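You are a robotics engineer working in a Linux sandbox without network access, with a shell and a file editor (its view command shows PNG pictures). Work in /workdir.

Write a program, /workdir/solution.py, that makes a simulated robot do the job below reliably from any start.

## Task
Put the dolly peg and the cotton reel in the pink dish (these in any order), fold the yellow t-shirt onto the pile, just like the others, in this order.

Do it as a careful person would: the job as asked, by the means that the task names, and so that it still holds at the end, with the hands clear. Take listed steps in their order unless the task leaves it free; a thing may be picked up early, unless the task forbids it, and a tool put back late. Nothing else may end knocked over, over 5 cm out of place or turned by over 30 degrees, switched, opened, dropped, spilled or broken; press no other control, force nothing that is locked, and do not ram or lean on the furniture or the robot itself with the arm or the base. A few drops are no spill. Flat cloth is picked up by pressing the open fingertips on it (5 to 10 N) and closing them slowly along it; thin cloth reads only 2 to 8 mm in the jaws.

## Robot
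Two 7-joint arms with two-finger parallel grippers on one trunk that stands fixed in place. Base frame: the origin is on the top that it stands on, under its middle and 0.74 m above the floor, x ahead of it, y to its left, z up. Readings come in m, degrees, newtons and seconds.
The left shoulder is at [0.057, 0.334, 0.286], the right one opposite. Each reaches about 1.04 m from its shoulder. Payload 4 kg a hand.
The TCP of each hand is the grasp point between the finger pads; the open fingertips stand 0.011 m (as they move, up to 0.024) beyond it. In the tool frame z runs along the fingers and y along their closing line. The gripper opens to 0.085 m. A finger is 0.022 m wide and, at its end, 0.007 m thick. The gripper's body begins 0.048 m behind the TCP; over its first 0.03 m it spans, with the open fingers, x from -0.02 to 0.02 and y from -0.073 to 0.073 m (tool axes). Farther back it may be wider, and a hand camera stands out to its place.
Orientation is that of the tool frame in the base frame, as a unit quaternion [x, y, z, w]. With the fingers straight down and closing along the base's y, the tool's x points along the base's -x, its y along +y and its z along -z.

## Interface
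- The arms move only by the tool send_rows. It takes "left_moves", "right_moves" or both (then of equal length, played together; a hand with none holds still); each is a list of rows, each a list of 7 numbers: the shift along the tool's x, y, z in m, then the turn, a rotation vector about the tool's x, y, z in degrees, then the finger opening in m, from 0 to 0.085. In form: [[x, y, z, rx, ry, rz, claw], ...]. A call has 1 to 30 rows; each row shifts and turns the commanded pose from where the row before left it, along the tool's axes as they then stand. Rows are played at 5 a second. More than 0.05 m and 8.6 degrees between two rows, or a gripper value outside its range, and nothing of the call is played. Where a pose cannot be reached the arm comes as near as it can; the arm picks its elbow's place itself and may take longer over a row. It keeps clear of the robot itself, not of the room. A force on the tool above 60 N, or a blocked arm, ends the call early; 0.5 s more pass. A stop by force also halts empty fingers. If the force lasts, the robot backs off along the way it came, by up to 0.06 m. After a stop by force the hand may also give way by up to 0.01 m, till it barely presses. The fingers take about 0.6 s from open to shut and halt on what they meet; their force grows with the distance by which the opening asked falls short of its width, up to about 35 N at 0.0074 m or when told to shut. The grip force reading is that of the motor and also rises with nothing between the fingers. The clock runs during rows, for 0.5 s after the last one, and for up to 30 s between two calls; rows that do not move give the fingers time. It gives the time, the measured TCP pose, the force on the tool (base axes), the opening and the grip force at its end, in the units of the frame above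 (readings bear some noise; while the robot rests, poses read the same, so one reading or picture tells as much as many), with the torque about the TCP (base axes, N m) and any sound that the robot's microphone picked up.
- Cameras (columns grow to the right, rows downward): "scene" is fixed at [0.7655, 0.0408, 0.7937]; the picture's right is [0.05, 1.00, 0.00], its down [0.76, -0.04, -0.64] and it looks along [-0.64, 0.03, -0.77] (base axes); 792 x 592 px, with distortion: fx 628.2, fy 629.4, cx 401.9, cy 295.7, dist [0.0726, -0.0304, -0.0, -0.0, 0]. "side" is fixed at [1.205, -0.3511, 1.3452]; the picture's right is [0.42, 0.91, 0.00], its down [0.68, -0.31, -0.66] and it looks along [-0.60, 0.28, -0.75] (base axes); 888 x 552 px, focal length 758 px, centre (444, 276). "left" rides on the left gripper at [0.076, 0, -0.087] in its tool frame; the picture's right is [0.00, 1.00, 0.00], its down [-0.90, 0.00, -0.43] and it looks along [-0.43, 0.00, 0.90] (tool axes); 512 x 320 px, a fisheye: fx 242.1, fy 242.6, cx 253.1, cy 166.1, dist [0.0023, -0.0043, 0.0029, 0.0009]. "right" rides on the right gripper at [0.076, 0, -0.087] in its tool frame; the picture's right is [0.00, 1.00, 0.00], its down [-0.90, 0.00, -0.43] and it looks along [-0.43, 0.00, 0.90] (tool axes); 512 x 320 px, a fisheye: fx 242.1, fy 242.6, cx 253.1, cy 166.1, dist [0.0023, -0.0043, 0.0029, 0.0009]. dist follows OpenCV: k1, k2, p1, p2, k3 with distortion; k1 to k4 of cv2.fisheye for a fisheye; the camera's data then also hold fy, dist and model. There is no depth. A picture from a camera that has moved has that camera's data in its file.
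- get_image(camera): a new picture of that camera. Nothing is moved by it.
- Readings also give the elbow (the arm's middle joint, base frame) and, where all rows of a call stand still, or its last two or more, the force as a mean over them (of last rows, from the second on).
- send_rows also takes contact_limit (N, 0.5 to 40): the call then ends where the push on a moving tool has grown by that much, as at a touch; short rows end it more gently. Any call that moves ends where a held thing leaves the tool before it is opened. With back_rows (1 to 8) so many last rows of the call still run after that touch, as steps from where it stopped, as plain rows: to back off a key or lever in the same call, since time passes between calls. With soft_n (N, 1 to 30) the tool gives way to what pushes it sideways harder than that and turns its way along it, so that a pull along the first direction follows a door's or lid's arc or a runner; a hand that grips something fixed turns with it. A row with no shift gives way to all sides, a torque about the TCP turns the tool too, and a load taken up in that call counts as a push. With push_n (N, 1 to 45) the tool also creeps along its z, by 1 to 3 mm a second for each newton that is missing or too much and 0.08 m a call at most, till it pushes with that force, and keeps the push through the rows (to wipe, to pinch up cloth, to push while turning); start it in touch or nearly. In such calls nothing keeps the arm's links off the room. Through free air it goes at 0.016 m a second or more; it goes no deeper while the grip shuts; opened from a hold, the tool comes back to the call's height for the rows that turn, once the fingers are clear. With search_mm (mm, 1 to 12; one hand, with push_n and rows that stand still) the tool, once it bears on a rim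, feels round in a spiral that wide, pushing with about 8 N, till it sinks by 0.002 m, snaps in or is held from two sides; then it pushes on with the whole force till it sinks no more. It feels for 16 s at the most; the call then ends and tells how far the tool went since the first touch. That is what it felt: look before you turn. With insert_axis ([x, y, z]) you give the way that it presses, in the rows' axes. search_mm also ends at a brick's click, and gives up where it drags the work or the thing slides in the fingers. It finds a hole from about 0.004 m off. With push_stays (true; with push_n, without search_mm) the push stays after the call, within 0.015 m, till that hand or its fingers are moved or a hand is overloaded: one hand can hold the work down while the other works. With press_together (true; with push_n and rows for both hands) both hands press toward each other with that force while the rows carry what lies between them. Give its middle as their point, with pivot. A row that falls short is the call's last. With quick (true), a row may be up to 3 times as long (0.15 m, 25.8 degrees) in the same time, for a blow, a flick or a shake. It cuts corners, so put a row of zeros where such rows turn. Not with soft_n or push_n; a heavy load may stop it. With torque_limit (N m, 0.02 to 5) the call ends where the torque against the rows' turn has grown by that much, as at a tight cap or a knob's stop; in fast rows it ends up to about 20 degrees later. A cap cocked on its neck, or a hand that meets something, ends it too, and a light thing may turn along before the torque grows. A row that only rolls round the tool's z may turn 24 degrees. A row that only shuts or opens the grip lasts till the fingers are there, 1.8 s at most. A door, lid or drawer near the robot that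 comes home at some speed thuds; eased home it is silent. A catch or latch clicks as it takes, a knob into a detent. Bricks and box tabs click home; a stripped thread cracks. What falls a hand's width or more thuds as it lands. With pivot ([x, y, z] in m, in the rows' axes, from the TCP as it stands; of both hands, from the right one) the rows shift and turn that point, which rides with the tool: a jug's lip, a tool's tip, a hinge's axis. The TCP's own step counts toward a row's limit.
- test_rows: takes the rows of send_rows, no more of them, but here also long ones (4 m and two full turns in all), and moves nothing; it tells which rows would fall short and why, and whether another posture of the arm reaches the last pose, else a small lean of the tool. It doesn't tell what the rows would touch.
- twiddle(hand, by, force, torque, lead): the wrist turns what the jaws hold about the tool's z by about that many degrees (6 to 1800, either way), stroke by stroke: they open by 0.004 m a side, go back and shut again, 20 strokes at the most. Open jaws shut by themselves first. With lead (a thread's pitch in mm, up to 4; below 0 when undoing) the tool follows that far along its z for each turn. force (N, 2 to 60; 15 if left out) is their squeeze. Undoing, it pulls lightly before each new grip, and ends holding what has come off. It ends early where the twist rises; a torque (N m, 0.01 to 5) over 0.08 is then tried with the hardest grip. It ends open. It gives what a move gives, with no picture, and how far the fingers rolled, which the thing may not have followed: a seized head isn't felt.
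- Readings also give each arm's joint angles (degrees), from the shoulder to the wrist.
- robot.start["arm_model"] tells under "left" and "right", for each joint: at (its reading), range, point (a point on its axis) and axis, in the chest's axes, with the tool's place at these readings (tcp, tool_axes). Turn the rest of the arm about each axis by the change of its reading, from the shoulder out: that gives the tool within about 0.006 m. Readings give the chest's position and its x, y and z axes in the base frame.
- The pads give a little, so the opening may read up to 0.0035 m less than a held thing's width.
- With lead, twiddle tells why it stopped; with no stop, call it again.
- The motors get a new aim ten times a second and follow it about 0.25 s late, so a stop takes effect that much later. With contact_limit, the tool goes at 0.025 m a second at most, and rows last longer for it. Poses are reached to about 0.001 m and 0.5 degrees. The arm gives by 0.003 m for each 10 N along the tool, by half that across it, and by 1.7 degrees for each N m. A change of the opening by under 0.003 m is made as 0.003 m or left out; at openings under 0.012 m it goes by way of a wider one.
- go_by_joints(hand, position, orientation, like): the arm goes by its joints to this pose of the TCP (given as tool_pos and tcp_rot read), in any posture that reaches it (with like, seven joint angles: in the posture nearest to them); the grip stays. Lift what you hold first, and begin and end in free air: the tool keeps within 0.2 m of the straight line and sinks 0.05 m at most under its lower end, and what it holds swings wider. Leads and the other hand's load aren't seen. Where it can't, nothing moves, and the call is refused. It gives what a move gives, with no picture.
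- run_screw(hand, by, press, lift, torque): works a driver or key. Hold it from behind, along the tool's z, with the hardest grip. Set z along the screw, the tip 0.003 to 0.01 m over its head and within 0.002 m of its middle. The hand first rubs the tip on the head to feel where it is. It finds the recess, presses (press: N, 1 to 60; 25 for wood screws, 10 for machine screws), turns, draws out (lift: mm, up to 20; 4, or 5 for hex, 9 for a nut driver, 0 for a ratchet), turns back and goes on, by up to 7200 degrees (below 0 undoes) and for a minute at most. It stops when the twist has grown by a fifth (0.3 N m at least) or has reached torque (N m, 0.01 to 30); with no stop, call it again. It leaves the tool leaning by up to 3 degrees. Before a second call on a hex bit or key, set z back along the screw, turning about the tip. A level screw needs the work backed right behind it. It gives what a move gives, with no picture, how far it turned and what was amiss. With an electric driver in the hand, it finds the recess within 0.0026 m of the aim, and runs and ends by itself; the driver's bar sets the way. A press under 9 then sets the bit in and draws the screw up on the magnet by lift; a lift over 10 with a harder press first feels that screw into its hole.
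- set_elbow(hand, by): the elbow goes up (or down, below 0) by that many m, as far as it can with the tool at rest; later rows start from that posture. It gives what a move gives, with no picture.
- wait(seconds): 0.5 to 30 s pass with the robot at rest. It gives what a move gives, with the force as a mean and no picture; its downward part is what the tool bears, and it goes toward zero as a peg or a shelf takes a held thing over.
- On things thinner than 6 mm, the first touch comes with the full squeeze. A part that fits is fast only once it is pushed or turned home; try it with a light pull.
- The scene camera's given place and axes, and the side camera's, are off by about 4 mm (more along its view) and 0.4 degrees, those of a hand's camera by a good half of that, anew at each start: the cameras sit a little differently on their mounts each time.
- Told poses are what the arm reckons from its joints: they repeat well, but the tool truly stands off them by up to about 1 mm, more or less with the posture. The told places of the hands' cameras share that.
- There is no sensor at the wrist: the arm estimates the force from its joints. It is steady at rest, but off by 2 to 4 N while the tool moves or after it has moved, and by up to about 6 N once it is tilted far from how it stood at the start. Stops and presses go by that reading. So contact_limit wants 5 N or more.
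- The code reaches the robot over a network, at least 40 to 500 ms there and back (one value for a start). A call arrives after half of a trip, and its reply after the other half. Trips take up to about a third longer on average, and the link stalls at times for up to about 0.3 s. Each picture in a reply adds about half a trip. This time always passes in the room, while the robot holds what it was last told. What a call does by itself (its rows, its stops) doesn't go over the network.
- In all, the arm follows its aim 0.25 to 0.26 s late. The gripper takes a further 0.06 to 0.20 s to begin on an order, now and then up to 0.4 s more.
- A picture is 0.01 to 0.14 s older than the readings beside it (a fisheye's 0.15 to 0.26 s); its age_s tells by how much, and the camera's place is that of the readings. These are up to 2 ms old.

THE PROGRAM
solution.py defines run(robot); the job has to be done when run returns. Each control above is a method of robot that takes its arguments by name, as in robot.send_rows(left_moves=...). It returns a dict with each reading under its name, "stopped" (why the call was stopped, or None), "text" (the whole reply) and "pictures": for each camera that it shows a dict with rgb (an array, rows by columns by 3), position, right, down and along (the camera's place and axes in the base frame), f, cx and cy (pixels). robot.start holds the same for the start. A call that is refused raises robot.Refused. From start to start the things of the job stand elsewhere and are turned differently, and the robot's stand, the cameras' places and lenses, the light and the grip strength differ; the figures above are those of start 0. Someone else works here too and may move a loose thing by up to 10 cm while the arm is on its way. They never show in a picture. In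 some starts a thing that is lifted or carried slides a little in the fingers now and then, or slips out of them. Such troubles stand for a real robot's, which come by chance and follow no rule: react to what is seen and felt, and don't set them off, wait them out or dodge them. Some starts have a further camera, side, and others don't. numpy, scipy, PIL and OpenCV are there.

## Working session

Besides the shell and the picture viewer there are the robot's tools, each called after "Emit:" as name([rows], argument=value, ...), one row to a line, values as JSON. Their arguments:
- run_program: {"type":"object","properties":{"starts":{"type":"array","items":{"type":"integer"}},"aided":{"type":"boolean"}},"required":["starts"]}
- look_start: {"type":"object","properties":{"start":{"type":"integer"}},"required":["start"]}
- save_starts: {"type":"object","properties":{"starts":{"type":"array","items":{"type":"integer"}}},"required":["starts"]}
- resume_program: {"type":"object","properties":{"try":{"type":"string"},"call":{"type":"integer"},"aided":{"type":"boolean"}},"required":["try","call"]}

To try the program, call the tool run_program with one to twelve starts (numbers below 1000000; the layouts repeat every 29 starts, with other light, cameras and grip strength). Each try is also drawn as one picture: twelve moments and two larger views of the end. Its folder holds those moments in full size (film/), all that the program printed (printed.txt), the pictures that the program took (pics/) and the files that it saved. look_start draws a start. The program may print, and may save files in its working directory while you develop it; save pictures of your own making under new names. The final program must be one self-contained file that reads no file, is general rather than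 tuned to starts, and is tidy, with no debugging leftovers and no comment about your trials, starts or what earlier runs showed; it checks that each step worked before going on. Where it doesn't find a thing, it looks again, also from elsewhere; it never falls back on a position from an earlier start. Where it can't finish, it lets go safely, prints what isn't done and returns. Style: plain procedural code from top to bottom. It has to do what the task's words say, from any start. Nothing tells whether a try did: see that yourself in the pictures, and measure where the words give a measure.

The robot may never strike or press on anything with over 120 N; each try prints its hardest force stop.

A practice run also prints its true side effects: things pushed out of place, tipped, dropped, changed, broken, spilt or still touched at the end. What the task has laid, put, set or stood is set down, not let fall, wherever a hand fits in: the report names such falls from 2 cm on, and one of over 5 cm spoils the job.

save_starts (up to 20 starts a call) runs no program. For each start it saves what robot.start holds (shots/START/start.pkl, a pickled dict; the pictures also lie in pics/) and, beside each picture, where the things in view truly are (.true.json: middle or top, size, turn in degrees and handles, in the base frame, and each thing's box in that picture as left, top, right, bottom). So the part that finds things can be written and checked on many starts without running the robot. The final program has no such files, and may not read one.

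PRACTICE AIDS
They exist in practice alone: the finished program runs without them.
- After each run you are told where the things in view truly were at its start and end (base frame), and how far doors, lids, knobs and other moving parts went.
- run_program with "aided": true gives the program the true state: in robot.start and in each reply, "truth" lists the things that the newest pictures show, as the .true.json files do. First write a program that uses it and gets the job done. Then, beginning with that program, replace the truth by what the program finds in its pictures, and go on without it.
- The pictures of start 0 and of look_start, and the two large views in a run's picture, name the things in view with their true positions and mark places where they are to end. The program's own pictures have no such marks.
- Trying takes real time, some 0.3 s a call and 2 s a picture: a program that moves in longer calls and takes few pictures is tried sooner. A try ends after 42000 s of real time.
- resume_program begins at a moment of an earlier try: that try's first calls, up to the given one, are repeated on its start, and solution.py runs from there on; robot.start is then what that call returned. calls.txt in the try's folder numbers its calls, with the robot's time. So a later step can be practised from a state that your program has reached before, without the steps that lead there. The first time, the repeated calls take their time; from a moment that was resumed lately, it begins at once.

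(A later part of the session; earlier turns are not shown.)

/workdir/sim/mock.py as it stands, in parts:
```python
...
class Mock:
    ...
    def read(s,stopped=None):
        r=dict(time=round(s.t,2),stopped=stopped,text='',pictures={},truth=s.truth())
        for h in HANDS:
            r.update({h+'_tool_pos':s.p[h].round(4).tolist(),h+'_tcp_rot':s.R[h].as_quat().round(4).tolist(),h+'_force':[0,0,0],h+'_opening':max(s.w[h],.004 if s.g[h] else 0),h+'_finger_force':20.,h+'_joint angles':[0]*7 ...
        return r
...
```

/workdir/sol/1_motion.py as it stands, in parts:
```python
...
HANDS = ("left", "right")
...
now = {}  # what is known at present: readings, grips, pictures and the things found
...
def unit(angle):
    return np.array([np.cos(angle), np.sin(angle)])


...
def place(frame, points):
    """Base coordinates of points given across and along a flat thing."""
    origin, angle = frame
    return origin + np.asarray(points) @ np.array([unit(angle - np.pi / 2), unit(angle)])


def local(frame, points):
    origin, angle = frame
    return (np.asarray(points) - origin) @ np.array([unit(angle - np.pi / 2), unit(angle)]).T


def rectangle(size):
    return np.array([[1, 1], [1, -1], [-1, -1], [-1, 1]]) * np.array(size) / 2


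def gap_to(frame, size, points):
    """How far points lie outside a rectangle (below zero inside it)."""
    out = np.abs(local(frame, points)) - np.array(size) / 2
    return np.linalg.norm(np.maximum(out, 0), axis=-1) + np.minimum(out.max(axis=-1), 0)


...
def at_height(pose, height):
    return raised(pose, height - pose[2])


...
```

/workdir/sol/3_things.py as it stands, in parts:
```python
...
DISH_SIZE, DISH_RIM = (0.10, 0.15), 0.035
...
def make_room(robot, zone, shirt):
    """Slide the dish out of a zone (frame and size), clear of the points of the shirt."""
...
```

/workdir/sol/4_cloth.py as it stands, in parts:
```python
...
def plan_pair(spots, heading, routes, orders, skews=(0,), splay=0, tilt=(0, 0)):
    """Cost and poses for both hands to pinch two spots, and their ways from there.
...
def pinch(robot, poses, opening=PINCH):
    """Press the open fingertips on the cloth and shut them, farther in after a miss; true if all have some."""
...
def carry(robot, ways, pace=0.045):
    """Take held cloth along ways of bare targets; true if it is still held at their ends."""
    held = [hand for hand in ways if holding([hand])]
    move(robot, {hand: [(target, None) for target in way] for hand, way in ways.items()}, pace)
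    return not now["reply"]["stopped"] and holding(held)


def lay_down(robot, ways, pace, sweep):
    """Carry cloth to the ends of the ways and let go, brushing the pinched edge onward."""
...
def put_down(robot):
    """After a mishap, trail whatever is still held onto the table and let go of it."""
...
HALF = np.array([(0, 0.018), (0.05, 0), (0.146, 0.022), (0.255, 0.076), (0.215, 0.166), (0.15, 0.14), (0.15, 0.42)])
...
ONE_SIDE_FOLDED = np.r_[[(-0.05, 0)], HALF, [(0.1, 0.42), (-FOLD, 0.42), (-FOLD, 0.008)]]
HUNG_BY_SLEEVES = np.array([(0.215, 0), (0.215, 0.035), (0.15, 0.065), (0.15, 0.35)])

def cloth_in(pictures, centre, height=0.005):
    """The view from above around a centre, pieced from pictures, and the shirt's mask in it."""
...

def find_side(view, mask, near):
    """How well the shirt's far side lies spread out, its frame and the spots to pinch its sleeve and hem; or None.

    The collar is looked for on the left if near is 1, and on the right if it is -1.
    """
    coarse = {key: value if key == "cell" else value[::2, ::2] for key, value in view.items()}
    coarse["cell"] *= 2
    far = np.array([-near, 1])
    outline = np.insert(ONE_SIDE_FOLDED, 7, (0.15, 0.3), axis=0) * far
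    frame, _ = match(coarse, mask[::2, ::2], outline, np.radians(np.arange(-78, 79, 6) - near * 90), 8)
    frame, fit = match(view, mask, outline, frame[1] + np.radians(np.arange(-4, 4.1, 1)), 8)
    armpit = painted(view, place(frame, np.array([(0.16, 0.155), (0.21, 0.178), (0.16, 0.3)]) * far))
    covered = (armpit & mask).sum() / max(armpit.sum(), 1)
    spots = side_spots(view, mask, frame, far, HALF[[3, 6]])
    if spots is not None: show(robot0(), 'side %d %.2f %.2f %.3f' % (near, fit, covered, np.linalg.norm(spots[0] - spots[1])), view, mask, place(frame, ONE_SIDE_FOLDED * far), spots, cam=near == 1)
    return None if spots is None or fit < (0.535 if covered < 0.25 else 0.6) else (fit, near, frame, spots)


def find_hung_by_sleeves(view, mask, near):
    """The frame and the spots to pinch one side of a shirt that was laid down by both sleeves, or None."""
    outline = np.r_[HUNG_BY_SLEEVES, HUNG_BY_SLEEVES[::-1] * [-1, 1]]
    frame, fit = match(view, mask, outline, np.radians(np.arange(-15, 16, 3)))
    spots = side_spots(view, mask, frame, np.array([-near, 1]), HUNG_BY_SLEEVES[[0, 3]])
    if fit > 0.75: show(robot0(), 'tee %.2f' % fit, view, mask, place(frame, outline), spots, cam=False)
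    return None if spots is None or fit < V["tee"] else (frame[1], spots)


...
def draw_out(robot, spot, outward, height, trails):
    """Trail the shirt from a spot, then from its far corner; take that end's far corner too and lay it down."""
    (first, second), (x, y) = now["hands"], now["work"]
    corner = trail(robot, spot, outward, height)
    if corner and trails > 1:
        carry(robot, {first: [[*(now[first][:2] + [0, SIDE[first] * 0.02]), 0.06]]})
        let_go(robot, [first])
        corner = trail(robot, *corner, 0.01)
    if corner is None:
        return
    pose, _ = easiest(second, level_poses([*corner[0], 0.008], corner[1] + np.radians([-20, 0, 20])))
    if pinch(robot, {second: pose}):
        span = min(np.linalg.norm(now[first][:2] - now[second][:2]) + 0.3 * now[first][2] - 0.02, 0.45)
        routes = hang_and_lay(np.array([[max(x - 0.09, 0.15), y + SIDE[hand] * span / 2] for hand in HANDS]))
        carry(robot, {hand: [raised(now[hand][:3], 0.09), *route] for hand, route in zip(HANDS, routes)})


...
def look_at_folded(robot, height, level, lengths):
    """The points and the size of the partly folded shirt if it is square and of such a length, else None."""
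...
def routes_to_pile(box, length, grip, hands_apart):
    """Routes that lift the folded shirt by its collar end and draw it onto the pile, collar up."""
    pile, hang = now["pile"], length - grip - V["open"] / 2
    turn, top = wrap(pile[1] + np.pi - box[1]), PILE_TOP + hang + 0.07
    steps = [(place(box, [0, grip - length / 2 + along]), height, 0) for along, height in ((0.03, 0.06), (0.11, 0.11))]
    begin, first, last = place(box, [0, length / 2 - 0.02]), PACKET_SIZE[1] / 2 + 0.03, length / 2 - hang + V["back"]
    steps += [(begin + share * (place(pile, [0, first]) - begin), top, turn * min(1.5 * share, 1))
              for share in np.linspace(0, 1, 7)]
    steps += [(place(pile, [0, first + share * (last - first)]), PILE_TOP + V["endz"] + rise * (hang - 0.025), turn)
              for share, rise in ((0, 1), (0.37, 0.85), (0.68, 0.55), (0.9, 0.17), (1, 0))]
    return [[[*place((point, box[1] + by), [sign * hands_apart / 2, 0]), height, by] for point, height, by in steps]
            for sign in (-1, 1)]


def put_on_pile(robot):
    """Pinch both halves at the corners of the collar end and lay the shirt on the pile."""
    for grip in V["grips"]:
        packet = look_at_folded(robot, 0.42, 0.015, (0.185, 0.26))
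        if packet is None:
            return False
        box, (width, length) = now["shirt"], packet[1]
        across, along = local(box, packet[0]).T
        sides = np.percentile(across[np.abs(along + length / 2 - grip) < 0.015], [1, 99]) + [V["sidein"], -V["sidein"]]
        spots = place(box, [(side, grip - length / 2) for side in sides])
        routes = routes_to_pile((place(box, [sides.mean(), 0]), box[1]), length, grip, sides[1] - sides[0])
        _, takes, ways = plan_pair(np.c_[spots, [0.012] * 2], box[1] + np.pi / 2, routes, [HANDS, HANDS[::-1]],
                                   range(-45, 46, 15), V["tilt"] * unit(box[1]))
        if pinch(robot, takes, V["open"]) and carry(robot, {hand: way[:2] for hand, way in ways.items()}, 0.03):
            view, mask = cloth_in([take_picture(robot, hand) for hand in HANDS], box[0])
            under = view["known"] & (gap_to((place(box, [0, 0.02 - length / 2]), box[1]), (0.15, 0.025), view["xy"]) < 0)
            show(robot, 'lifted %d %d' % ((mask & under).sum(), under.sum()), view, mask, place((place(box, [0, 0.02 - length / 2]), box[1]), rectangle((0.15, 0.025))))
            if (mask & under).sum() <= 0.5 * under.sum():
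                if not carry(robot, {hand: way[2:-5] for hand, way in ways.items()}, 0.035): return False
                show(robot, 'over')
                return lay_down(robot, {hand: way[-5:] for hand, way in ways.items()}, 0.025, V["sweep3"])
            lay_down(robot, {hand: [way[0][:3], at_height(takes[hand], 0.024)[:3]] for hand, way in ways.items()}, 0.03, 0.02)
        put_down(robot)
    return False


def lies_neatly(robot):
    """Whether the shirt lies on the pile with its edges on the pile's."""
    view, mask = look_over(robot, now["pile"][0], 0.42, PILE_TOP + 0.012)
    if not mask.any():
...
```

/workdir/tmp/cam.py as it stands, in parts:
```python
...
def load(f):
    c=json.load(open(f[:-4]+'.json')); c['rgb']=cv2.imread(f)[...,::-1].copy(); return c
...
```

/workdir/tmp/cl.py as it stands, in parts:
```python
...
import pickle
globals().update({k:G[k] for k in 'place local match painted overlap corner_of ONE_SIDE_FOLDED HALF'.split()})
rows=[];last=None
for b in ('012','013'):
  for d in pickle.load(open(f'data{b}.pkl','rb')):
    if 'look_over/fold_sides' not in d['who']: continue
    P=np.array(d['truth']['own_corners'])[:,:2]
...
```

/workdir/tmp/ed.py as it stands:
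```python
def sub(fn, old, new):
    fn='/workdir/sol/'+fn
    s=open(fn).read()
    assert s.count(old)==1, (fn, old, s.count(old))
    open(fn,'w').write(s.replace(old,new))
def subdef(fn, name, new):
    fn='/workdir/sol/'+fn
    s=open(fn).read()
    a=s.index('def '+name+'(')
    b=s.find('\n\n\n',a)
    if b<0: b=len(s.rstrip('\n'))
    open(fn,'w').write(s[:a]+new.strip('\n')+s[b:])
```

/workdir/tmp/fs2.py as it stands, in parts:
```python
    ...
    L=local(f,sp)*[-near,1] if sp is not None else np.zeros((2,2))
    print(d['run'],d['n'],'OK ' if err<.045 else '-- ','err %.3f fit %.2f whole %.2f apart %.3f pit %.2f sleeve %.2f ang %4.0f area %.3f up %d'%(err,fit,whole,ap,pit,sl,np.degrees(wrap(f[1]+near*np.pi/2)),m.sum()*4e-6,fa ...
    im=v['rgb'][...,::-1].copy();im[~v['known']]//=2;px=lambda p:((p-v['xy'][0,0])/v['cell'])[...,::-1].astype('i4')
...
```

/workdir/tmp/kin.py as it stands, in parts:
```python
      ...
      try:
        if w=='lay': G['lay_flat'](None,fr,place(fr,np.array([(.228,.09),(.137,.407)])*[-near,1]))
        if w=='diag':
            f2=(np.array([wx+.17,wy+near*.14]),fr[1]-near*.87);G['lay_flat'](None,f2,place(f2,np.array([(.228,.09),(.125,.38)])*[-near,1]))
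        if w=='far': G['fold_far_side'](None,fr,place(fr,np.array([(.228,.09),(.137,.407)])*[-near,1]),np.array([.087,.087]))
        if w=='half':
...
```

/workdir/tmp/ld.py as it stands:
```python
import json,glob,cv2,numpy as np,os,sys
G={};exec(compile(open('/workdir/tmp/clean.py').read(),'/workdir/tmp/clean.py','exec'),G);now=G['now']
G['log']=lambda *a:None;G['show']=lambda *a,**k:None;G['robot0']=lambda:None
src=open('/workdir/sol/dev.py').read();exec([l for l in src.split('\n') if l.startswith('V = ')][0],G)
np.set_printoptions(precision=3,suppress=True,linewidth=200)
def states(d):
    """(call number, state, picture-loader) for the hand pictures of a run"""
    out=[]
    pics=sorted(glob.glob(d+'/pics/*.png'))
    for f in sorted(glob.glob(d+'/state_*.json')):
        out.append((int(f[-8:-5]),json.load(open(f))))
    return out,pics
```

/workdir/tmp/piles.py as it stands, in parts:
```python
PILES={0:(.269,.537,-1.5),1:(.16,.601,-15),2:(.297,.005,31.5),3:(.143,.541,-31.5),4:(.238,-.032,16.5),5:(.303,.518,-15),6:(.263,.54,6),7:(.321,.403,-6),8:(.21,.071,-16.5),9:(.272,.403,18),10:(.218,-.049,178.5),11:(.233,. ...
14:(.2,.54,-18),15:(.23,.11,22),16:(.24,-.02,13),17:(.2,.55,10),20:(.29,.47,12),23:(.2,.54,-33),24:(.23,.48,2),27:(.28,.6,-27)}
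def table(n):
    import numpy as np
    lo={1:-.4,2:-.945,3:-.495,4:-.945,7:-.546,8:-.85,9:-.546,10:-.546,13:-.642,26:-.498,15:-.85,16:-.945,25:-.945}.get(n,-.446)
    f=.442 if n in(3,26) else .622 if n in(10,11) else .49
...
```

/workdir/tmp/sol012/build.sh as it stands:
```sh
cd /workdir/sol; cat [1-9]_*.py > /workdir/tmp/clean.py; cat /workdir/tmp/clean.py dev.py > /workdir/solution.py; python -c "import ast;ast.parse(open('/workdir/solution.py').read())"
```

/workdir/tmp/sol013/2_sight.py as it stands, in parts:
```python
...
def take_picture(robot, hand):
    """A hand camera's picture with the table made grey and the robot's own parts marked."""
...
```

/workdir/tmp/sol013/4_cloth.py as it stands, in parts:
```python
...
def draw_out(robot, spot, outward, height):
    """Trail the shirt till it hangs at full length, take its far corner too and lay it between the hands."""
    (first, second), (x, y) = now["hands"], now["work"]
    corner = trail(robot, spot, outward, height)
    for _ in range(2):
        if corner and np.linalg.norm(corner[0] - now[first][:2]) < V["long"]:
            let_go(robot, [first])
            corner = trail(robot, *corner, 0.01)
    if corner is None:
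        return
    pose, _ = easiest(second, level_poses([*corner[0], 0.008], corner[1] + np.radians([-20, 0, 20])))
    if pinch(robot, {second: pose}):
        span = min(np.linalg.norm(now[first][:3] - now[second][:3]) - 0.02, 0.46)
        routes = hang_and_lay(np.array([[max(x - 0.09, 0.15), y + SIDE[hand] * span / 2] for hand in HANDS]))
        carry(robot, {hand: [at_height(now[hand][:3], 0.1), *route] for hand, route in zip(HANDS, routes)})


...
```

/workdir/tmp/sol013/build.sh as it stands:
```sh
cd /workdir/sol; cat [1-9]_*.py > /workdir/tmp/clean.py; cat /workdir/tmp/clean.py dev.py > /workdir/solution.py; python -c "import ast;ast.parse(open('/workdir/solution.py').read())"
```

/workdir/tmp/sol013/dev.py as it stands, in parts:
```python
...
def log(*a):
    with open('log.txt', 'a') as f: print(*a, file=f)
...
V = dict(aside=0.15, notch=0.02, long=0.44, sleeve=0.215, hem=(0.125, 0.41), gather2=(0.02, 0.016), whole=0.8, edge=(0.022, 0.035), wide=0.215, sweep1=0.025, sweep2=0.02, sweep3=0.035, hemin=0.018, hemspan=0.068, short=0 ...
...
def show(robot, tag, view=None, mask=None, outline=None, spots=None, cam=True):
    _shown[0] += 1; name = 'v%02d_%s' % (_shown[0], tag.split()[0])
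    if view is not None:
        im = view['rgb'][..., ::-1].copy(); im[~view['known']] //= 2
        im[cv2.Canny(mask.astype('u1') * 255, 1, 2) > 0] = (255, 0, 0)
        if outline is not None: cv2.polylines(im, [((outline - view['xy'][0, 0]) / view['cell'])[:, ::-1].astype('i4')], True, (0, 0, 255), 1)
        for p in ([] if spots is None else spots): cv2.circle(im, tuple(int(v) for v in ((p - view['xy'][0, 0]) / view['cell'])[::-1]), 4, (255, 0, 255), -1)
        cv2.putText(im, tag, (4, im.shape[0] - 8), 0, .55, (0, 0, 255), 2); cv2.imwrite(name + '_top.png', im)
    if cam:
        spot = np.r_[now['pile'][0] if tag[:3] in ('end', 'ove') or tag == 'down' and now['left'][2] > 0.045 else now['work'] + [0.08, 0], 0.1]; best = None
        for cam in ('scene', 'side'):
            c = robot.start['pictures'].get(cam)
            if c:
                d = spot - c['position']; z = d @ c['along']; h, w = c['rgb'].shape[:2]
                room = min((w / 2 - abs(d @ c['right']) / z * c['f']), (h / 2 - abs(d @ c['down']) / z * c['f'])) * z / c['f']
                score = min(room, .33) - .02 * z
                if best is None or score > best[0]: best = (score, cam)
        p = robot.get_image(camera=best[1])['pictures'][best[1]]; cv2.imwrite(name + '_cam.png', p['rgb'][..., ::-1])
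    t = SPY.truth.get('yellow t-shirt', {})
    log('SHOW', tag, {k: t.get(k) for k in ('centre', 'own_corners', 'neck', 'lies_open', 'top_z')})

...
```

```bash
cd /workdir/tmp; python - <<'EOF'
from ed import *
F='4_cloth.py'
sub(F,'''SIDE[first] * 0.02]), 0.06]]})''','''SIDE[first] * 0.02]), 0.03]]})''')
sub(F,'''for along, height in ((0.03, 0.06), (0.11, 0.11))]''','''for along, height in ((0.03, 0.05), (0.075, 0.085))]''')
subdef(F,'put_on_pile','''
def put_on_pile(robot):
    """Pinch both halves at the corners of the collar end and lay the shirt on the pile."""
    for grip, inset, splay, tilt in V["grips"]:
        packet = look_at_folded(robot, 0.42, 0.015, (0.185, 0.26))
        if packet is None:
            return False
        box, (width, length) = now["shirt"], packet[1]
        across, along = local(box, packet[0]).T
        sides = np.percentile(across[along < 0.05 - length / 2], [1, 99]) + [inset, -inset]
        spots = np.array([(side, along[np.abs(across - side) < 0.01].min() + grip) for side in sides])
        log('spots', spots.ravel(), width, length)
        routes = routes_to_pile((place(box, [sides.mean(), 0]), box[1]), length, spots[:, 1].mean() + length / 2,
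                                sides[1] - sides[0])
        _, takes, ways = plan_pair(np.c_[place(box, spots), [0.012] * 2], box[1] + np.pi / 2, routes,
                                   [HANDS, HANDS[::-1]], (-20, -10, 0, 10, 20), splay, tilt * unit(box[1]))
        if pinch(robot, takes, V["open"]) and carry(robot, {hand: way[:2] for hand, way in ways.items()}, 0.03):
            view, mask = cloth_in([take_picture(robot, hand) for hand in HANDS], box[0])
            bare = ((place(box, [0, 0.025 - length / 2]), box[1]), (width, 0.04))
            under = view["known"] & (gap_to(*bare, view["xy"]) < 0)
            show(robot, 'lifted %d %d' % ((mask & under).sum(), under.sum()), view, mask, place(bare[0], rectangle(bare[1])))
            if (mask & under).sum() <= V["left"] * under.sum():
                if not carry(robot, {hand: way[2:-5] for hand, way in ways.items()}, 0.035): return False
                show(robot, 'over')
                return lay_down(robot, {hand: way[-5:] for hand, way in ways.items()}, 0.025, V["sweep3"])
            lay_down(robot, {hand: [way[0][:3], at_height(takes[hand], 0.024)[:3]] for hand, way in ways.items()}, 0.03, 0.02)
        put_down(robot)
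    return False
''')
sub('9_run.py','''        for _ in range(2):
            make_room(robot, ((now["work"] + [0.03, 0], np.pi / 2), (0.6, 0.5)), seen[0]["xy"][seen[1]][::20])
''','''        zone = ((now["work"] + [0.03, 0], np.pi / 2), (0.6, 0.5))
        for _ in range(2):
            make_room(robot, zone, seen[0]["xy"][seen[1]][::20])
        if gap_to(*zone, place(now["dish"], rectangle(DISH_SIZE))).min() < -0.03:
            return False
''')
s=open('/workdir/sol/dev.py').read().split('\n')
s=[("V = dict(aside=0.15, notch=0.02, tee=0.85, sleeve=0.215, hem=(0.125, 0.41), gather2=(0.02, 0.016), whole=0.8, edge=(0.022, 0.035), wide=0.215, sweep1=0.025, sweep2=0.02, sweep3=0.035, hemin=0.012, hemspan=0.074, short=0.052, grips=((0.027, 0.02, 22, 0.2), (0.024, 0.02, 0, 0.16), (0.02, 0.022, 30, 0.25)), open=0.062, left=0.15, back=0.0, endz=0.02, off=0.03)" if l.startswith('V = ') else l) for l in s]
open('/workdir/sol/dev.py','w').write('\n'.join(s))
EOF
sh /workdir/sol/build.sh
cat > cl2.py <<'EOF'
from ld import *
import pickle,time
globals().update({k:G[k] for k in 'place local match painted overlap corner_of ONE_SIDE_FOLDED HALF'.split()})
last=None;ims=[]
for b in sys.argv[1].split(','):
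  for d in pickle.load(open(f'data{b}.pkl','rb')):
    if 'look_over/fold_sides' not in d['who']: continue
    P=np.array(d['truth']['own_corners'])[:,:2]
    if last is not None and abs(P-last).max()<.04: continue
    last=P;view,mask=d['view'],d['mask'];now['table']=d['table'];now['hands']=('left','right')
    got=[];G['show']=lambda r,tag,v,m,o,s,cam:got.append((tag,o,s))
    t=time.time();S=[s for s in (G['find_side'](view,mask,n) for n in (1,-1)) if s];got.clear()
    T=G['find_hung_by_sleeves'](view,mask,1)
    def err(s): return min((round(max(np.linalg.norm(s[0]-P[t])-.02,np.linalg.norm(s[1]-P[h])),3)) for t,h in((3,0),(2,1)))
    line=f"{d['run']}/{d['n']} "
    if S: s=max(S,key=lambda s:s[0]);line+='side %.2f %d err %.3f '%(s[0],s[1],err(s[3]))
    if got:
        line+=got[0][0]+(' err %.3f'%err(got[0][2]) if got[0][2] is not None else '')
        if not S:
            im=view['rgb'][...,::-1].copy();o,sp=got[0][1:]
            cv2.polylines(im,[((o-view['xy'][0,0])/view['cell'])[:,::-1].astype('i4')],True,(0,0,255),1)
            for p in ([] if sp is None else sp): cv2.circle(im,tuple(int(v) for v in ((p-view['xy'][0,0])/view['cell'])[::-1]),4,(255,0,255),-1)
            cv2.putText(im,line,(4,20),0,.5,(0,0,255),1);ims.append(im[:440,:440])
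    if S or got: print(line,'%.1fs'%(time.time()-t))
while len(ims)%4: ims.append(ims[0]*0)
if ims: cv2.imwrite('o.png',np.vstack([np.hstack(ims[i:i+4]) for i in range(0,len(ims),4)]))
EOF
python cl2.py 012,013
```

```text
012_start0/120 side 0.67 1 err 0.015 tee 0.75 err 0.185 0.9s
012_start0/134 side 0.65 1 err 0.034  0.8s
012_start1/104 side 0.68 1 err 0.012  0.9s
012_start1/118 side 0.62 1 err 0.031  0.9s
012_start1/128 side 0.54 1 err 0.022  0.9s
012_start1/142 side 0.64 1 err 0.024  1.0s
012_start1/156 side 0.67 1 err 0.038  1.0s
012_start10/100 side 0.71 1 err 0.013  0.9s
012_start10/112 side 0.75 1 err 0.019  0.9s
012_start10/124 side 0.80 1 err 0.019  0.9s
012_start10/138 side 0.64 1 err 0.028  0.9s
012_start13/98 side 0.54 -1 err 0.007  1.0s
012_start13/116 side 0.72 1 err 0.031  1.0s
012_start13/130 side 0.71 1 err 0.030  1.0s
012_start2/96 side 0.71 -1 err 0.011 tee 0.77 err 0.292 0.8s
012_start2/127 tee 0.75 0.8s
012_start2/140 side 0.73 -1 err 0.016  0.8s
012_start2/152 side 0.57 -1 err 0.016  0.9s
012_start22/89 side 0.70 1 err 0.303  1.0s
012_start22/103 side 0.61 -1 err 0.021  0.9s
012_start22/123 tee 0.87 err 0.029 0.9s
012_start22/137 side 0.55 1 err 0.027 tee 0.78 err 0.331 0.8s
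012_start3/211 side 0.64 1 err 0.012 tee 0.80 err 0.170 0.9s
012_start3/225 side 0.63 1 err 0.097  0.9s
012_start5/113 side 0.64 1 err 0.017  0.9s
012_start5/127 tee 0.78 err 0.300 0.9s
012_start5/141 side 0.64 1 err 0.022  1.0s
012_start5/157 side 0.60 1 err 0.018  0.9s
012_start6/101 side 0.57 1 err 0.022  0.9s
012_start6/115 side 0.58 1 err 0.025  0.9s
012_start6/146 tee 0.81 err 0.305 0.9s
012_start7/119 side 0.71 1 err 0.010  0.9s
012_start7/133 side 0.66 1 err 0.035  0.9s
012_start9/103 side 0.59 1 err 0.024 tee 0.75 err 0.274 0.9s
012_start9/132 side 0.56 1 err 0.027 tee 0.80 err 0.286 1.0s
012_start9/146 side 0.58 1 err 0.028  0.9s
013_start0/110 side 0.71 -1 err 0.035  1.0s
013_start1/111 side 0.71 -1 err 0.033  0.9s
013_start1/198 side 0.78 -1 err 0.015  0.9s
013_start11/125 side 0.62 1 err 0.024  0.9s
013_start13/119 side 0.54 -1 err 0.023  0.9s
013_start13/193 side 0.65 1 err 0.026  0.8s
013_start2/103 side 0.75 -1 err 0.012  0.9s
013_start2/118 side 0.72 -1 err 0.018  0.9s
013_start22/187 tee 0.85 err 0.032 0.9s
013_start3/124 side 0.56 -1 err 0.025 tee 0.80 err 0.283 1.0s
013_start3/261 side 0.64 -1 err 0.052  0.9s
013_start4/102 side 0.66 1 err 0.011 tee 0.76 err 0.148 0.9s
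013_start4/119 tee 0.87 err 0.024 0.8s
013_start4/174 side 0.73 -1 err 0.019  1.0s
013_start4/189 side 0.72 -1 err 0.022  1.0s
013_start5/149 side 0.54 -1 err 0.274  1.0s
013_start5/199 side 0.71 1 err 0.010  1.0s
013_start5/217 side 0.70 1 err 0.022  1.0s
013_start5/236 side 0.71 1 err 0.020  1.0s
013_start6/146 side 0.68 1 err 0.037  1.0s
013_start6/163 side 0.76 1 err 0.032  1.0s
```

View /workdir/tmp/o.png

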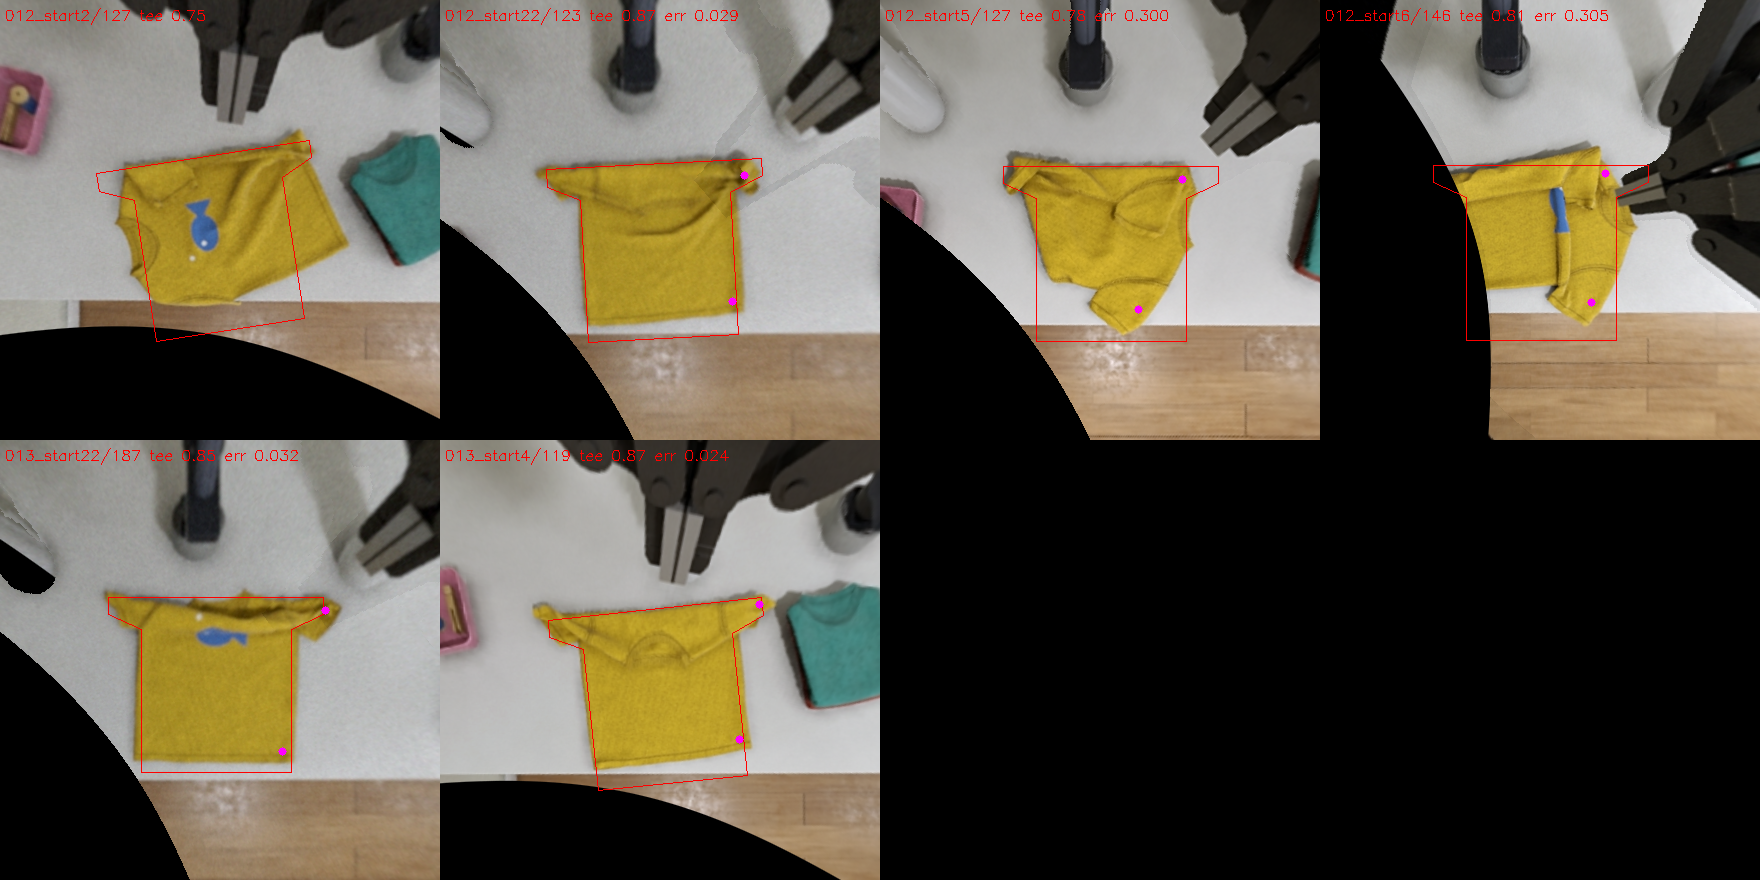

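```bash
cd /workdir/tmp; python - <<'EOF'
from ed import *
sub('4_cloth.py','[(0.215, 0), (0.215, 0.035), (0.15, 0.065), (0.15, 0.35)]','[(0.23, 0), (0.22, 0.045), (0.155, 0.075), (0.155, 0.32)]')
EOF
sh /workdir/sol/build.sh; python cl2.py 012,013 | grep tee
```

```text
012_start0/100 tee 0.77 0.9s
012_start0/120 side 0.67 1 err 0.015 tee 0.78 err 0.185 0.9s
012_start1/104 side 0.68 1 err 0.012 tee 0.76 err 0.275 1.0s
012_start1/156 side 0.67 1 err 0.038 tee 0.75 err 0.306 0.9s
012_start10/100 side 0.71 1 err 0.013 tee 0.75 err 0.284 1.0s
012_start2/96 side 0.71 -1 err 0.011 tee 0.78 err 0.292 0.9s
012_start2/127 tee 0.76 0.9s
012_start2/152 side 0.57 -1 err 0.016 tee 0.76 err 0.318 0.8s
012_start22/123 tee 0.93 err 0.029 0.9s
012_start22/137 side 0.55 1 err 0.027 tee 0.79 err 0.331 0.9s
012_start3/211 side 0.64 1 err 0.012 tee 0.80 err 0.171 1.0s
012_start5/127 tee 0.76 err 0.300 0.9s
012_start6/146 tee 0.81 err 0.305 0.8s
012_start9/132 side 0.56 1 err 0.027 tee 0.78 err 0.286 1.0s
013_start0/110 side 0.71 -1 err 0.035 tee 0.77 err 0.302 0.9s
013_start1/198 side 0.78 -1 err 0.015 tee 0.77 err 0.296 1.0s
013_start10/141 tee 0.76 err 0.024 0.8s
013_start2/103 side 0.75 -1 err 0.012 tee 0.76 err 0.313 0.7s
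013_start22/187 tee 0.94 err 0.032 0.9s
013_start3/124 side 0.56 -1 err 0.025 tee 0.80 err 0.283 0.9s
013_start4/102 side 0.66 1 err 0.011 tee 0.77 err 0.148 0.9s
013_start4/119 tee 0.92 err 0.024 0.9s
013_start5/199 side 0.71 1 err 0.010 tee 0.76 err 0.173 0.9s
```

```bash
cd /workdir/tmp; sed -i "s/G\['lay_flat'\](None,fr,place(fr,np.array(\[(.228,.09),(.137,.407)\])\*\[-near,1\]))/G['lay_flat'](None,fr[1],place(fr,np.array([(.228,.09),(.137,.407)])*[-near,1]),.228)/; s/G\['lay_flat'\](None,f2,place(f2,np.array(\[(.228,.09),(.125,.38)\])\*\[-near,1\]))/G['lay_flat'](None,f2[1],place(f2,np.array([(.228,.09),(.125,.38)])*[-near,1]),.228)/" kin.py; sed -i "s/        if w=='far':/        if w=='tee':\n            f2=(np.array([max(wx-.09,.15),wy]),0);G['lay_flat'](None,0,place(f2,np.array([(.2,.02),(.14,.305)])*[-near,1]),.255)\n        if w=='far':/" kin.py; python kin.py tee,put 0,1,2,3,4,5,6,7,10,11,13,22; REV=1 python kin.py tee,put 0,1,3,5,6,7,13,22
```

```text
0 (0.269, 0.537, -1.5) [0.232 0.02 ] tee 0.2 L0.0 R0.0 @9/32 take l(  -0|-28   0) r(   0| -4   0) end l( -90| -1   0) r( -90|-10 -13) 0.5s
0 (0.269, 0.537, -1.5) [0.232 0.02 ] put 0.4 L0.0 R0.0 @20/23 take l(  12|-13 -15) r( -32|-30   5) end l( -92| -2   1) r( -92|-13  31) 0.8s
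1 (0.16, 0.601, -15) [0.232 0.02 ] tee 0.2 L0.0 R0.0 @9/32 take l(  -0|-28   0) r(   0| -4   0) end l( -90| -1   0) r( -90|-10 -13) 0.5s
1 (0.16, 0.601, -15) [0.232 0.02 ] put 0.9 L0.0 R0.3 @22/23 take l(  12|-13 -15) r( -32|-30   5) end l(-105|-12   7) r(-105|-37  43) 1.3s
2 (0.297, 0.005, 31.5) [ 0.25  -0.376] tee 117.5 L57.1 R1.1 @0/32 take l(   0| 52   0) r(-180| 44   0) end l(  90|-10  -8) r( -90| -2   0) 1.2s
2 (0.297, 0.005, 31.5) [ 0.25  -0.376] put 8.8 L2.2 R1.8 @0/21 take l(-212|  6  10) r(  22|  7  15) end l( -59| 19   1) r( 121|-29  -4) 1.0s
3 (0.143, 0.541, -31.5) [0.21 0.02] tee 0.2 L0.0 R0.0 @25/32 take l(  -0|-28   0) r(   0| -4   0) end l( -90| -3   2) r( -90|-13 -13) 0.5s
3 (0.143, 0.541, -31.5) [0.21 0.02] put 2.0 L0.4 R0.3 @22/23 take l(  22|-22 -21) r( 138|-46  26) end l(-121|-44 -12) r(  59|-32  31) 1.0s
4 (0.238, -0.032, 16.5) [ 0.25  -0.397] tee 145.5 L72.1 R0.2 @0/32 take l(   0| 52   0) r(-180| 40   0) end l(  90| -9  -8) r( -90| -1   0) 1.2s
4 (0.238, -0.032, 16.5) [ 0.25  -0.397] put 8.7 L2.2 R1.8 @0/17 take l(-212|  6  10) r(  22|  7  15) end l( -74| 15   2) r( 106|-22   4) 0.8s
5 (0.303, 0.518, -15) [0.232 0.02 ] tee 0.2 L0.0 R0.0 @9/32 take l(  -0|-28   0) r(   0| -4   0) end l( -90| -1   0) r( -90|-10 -13) 0.5s
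5 (0.303, 0.518, -15) [0.232 0.02 ] put 0.5 L0.0 R0.0 @20/23 take l(  12|-13 -15) r( -32|-30   5) end l(-105| -2   4) r(-105| -8  38) 0.9s
6 (0.263, 0.54, 6) [0.232 0.02 ] tee 0.2 L0.0 R0.0 @9/32 take l(  -0|-28   0) r(   0| -4   0) end l( -90| -1   0) r( -90|-10 -13) 0.5s
6 (0.263, 0.54, 6) [0.232 0.02 ] put 0.4 L0.0 R0.0 @4/23 take l(  12|-13 -15) r( -32|-30   5) end l( -84| -2   1) r( -84| -8  27) 0.9s
7 (0.321, 0.403, -6) [0.232 0.02 ] tee 0.2 L0.0 R0.0 @9/32 take l(  -0|-28   0) r(   0| -4   0) end l( -90| -1   0) r( -90|-10 -13) 0.4s
7 (0.321, 0.403, -6) [0.232 0.02 ] put 0.4 L0.0 R0.0 @14/21 take l(  12|-13 -15) r( -32|-30   5) end l( -96| -2  -2) r( -96| -8  24) 0.6s
10 (0.218, -0.049, 178.5) [0.27 0.36] tee 108.3 L5.3 R48.3 @0/28 take l( 180| 40  -0) r(   0| 52   0) end l(  90| -2  -2) r( -90| -9   6) 0.9s
10 (0.218, -0.049, 178.5) [0.27 0.36] put 7.3 L1.7 R1.8 @0/17 take l( -12|  5 -13) r(  42|  8  -9) end l(  88| -2  -4) r(  88|-10  20) 0.5s
11 (0.233, 0.042, 195) [0.27  0.405] tee 161.8 L0.2 R80.2 @0/28 take l( 180| 40  -0) r(   0| 52   0) end l(  90| -2  -0) r( -90| -8   9) 0.9s
11 (0.233, 0.042, 195) [0.27  0.405] put 7.3 L1.7 R1.8 @0/17 take l( -12|  5 -13) r(  42|  8  -9) end l( 105| -3  -4) r( 105| -4  19) 0.4s
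13 (0.311, 0.273, -15) [ 0.25 -0.09] tee 0.5 L0.3 R0.2 @25/32 take l(   0|-12  -0) r(   0|  0   0) end l( -90| -3  -1) r( -90|-21 -14) 1.3s
13 (0.311, 0.273, -15) [ 0.25 -0.09] put 0.3 L0.0 R0.0 @13/20 take l(  22|-11 -17) r( -22|-27  -2) end l(-105|-10  -4) r(-105| -5  21) 0.8s
22 (0.322, 0.61, -7.5) [0.232 0.02 ] tee 0.2 L0.0 R0.0 @9/32 take l(  -0|-28   0) r(   0| -4   0) end l( -90| -1   0) r( -90|-10 -13) 0.5s
22 (0.322, 0.61, -7.5) [0.232 0.02 ] put 0.5 L0.0 R0.0 @22/23 take l(  12|-13 -15) r( -32|-30   5) end l( -97| -5   4) r( -97| -6  42) 0.9s
0 (0.269, 0.537, -1.5) [0.232 0.02 ] tee 0.2 L0.0 R0.0 @25/32 take l(   0|  0   0) r(   0|-24   0) end l(  90|-15  16) r(  90| -0  -3) 0.6s
0 (0.269, 0.537, -1.5) [0.232 0.02 ] put 0.5 L0.0 R0.0 @5/23 take l(  22|-19   5) r( -42|-19  33) end l(  89| -0  -2) r(  88| -2  23) 0.9s
1 (0.16, 0.601, -15) [0.232 0.02 ] tee 0.2 L0.0 R0.0 @25/32 take l(   0|  0   0) r(   0|-24   0) end l(  90|-15  16) r(  90| -0  -3) 0.6s
1 (0.16, 0.601, -15) [0.232 0.02 ] put 0.7 L0.0 R0.0 @15/23 take l(  22|-19   5) r( -42|-19  33) end l(  75|  3   2) r(  75|-25  39) 1.1s
3 (0.143, 0.541, -31.5) [0.21 0.02] tee 0.3 L0.0 R0.1 @25/32 take l(   0|  0   0) r(   0|-24   0) end l(  90|-16  18) r(  90| -1  -2) 0.6s
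3 (0.143, 0.541, -31.5) [0.21 0.02] put 1.8 L0.0 R0.5 @0/21 take l(  22|-19   5) r( -42|-25  38) end l(  59|  2  -5) r(  59|-32  31) 0.9s
5 (0.303, 0.518, -15) [0.232 0.02 ] tee 0.2 L0.0 R0.0 @25/32 take l(   0|  0   0) r(   0|-24   0) end l(  90|-15  16) r(  90| -0  -3) 0.6s
5 (0.303, 0.518, -15) [0.232 0.02 ] put 0.5 L0.0 R0.0 @5/21 take l(  22|-19   5) r( -42|-19  33) end l(  75| -0  -2) r(  75|  1  24) 0.8s
6 (0.263, 0.54, 6) [0.232 0.02 ] tee 0.2 L0.0 R0.0 @25/32 take l(   0|  0   0) r(   0|-24   0) end l(  90|-15  16) r(  90| -0  -3) 0.6s
6 (0.263, 0.54, 6) [0.232 0.02 ] put 0.5 L0.0 R0.0 @5/23 take l(  22|-19   5) r( -42|-19  33) end l(  96| -2  -2) r(  96| -3  23) 0.9s
7 (0.321, 0.403, -6) [0.232 0.02 ] tee 0.2 L0.0 R0.0 @25/32 take l(   0|  0   0) r(   0|-24   0) end l(  90|-15  16) r(  90| -0  -3) 0.5s
7 (0.321, 0.403, -6) [0.232 0.02 ] put 0.5 L0.0 R0.0 @11/18 take l(  22|-19   5) r( -42|-19  33) end l(  84| -3 -12) r(  84|  1  11) 0.7s
13 (0.311, 0.273, -15) [ 0.25 -0.09] tee 0.7 L0.1 R0.2 @0/32 take l(   0|  0   0) r(   0|-28   0) end l(  90| -5   3) r(  90| -2  -8) 0.5s
13 (0.311, 0.273, -15) [ 0.25 -0.09] put 0.5 L0.0 R0.0 @5/17 take l(  22|-19   5) r( -42|-19  33) end l(  75| -7 -15) r(  75|  3   8) 0.7s
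22 (0.322, 0.61, -7.5) [0.232 0.02 ] tee 0.2 L0.0 R0.0 @25/32 take l(   0|  0   0) r(   0|-24   0) end l(  90|-15  16) r(  90| -0  -3) 0.6s
22 (0.322, 0.61, -7.5) [0.232 0.02 ] put 0.6 L0.0 R0.0 @5/23 take l(  22|-19   5) r( -42|-19  33) end l(  83| -0  -2) r(  83|  6  38) 0.9s
```

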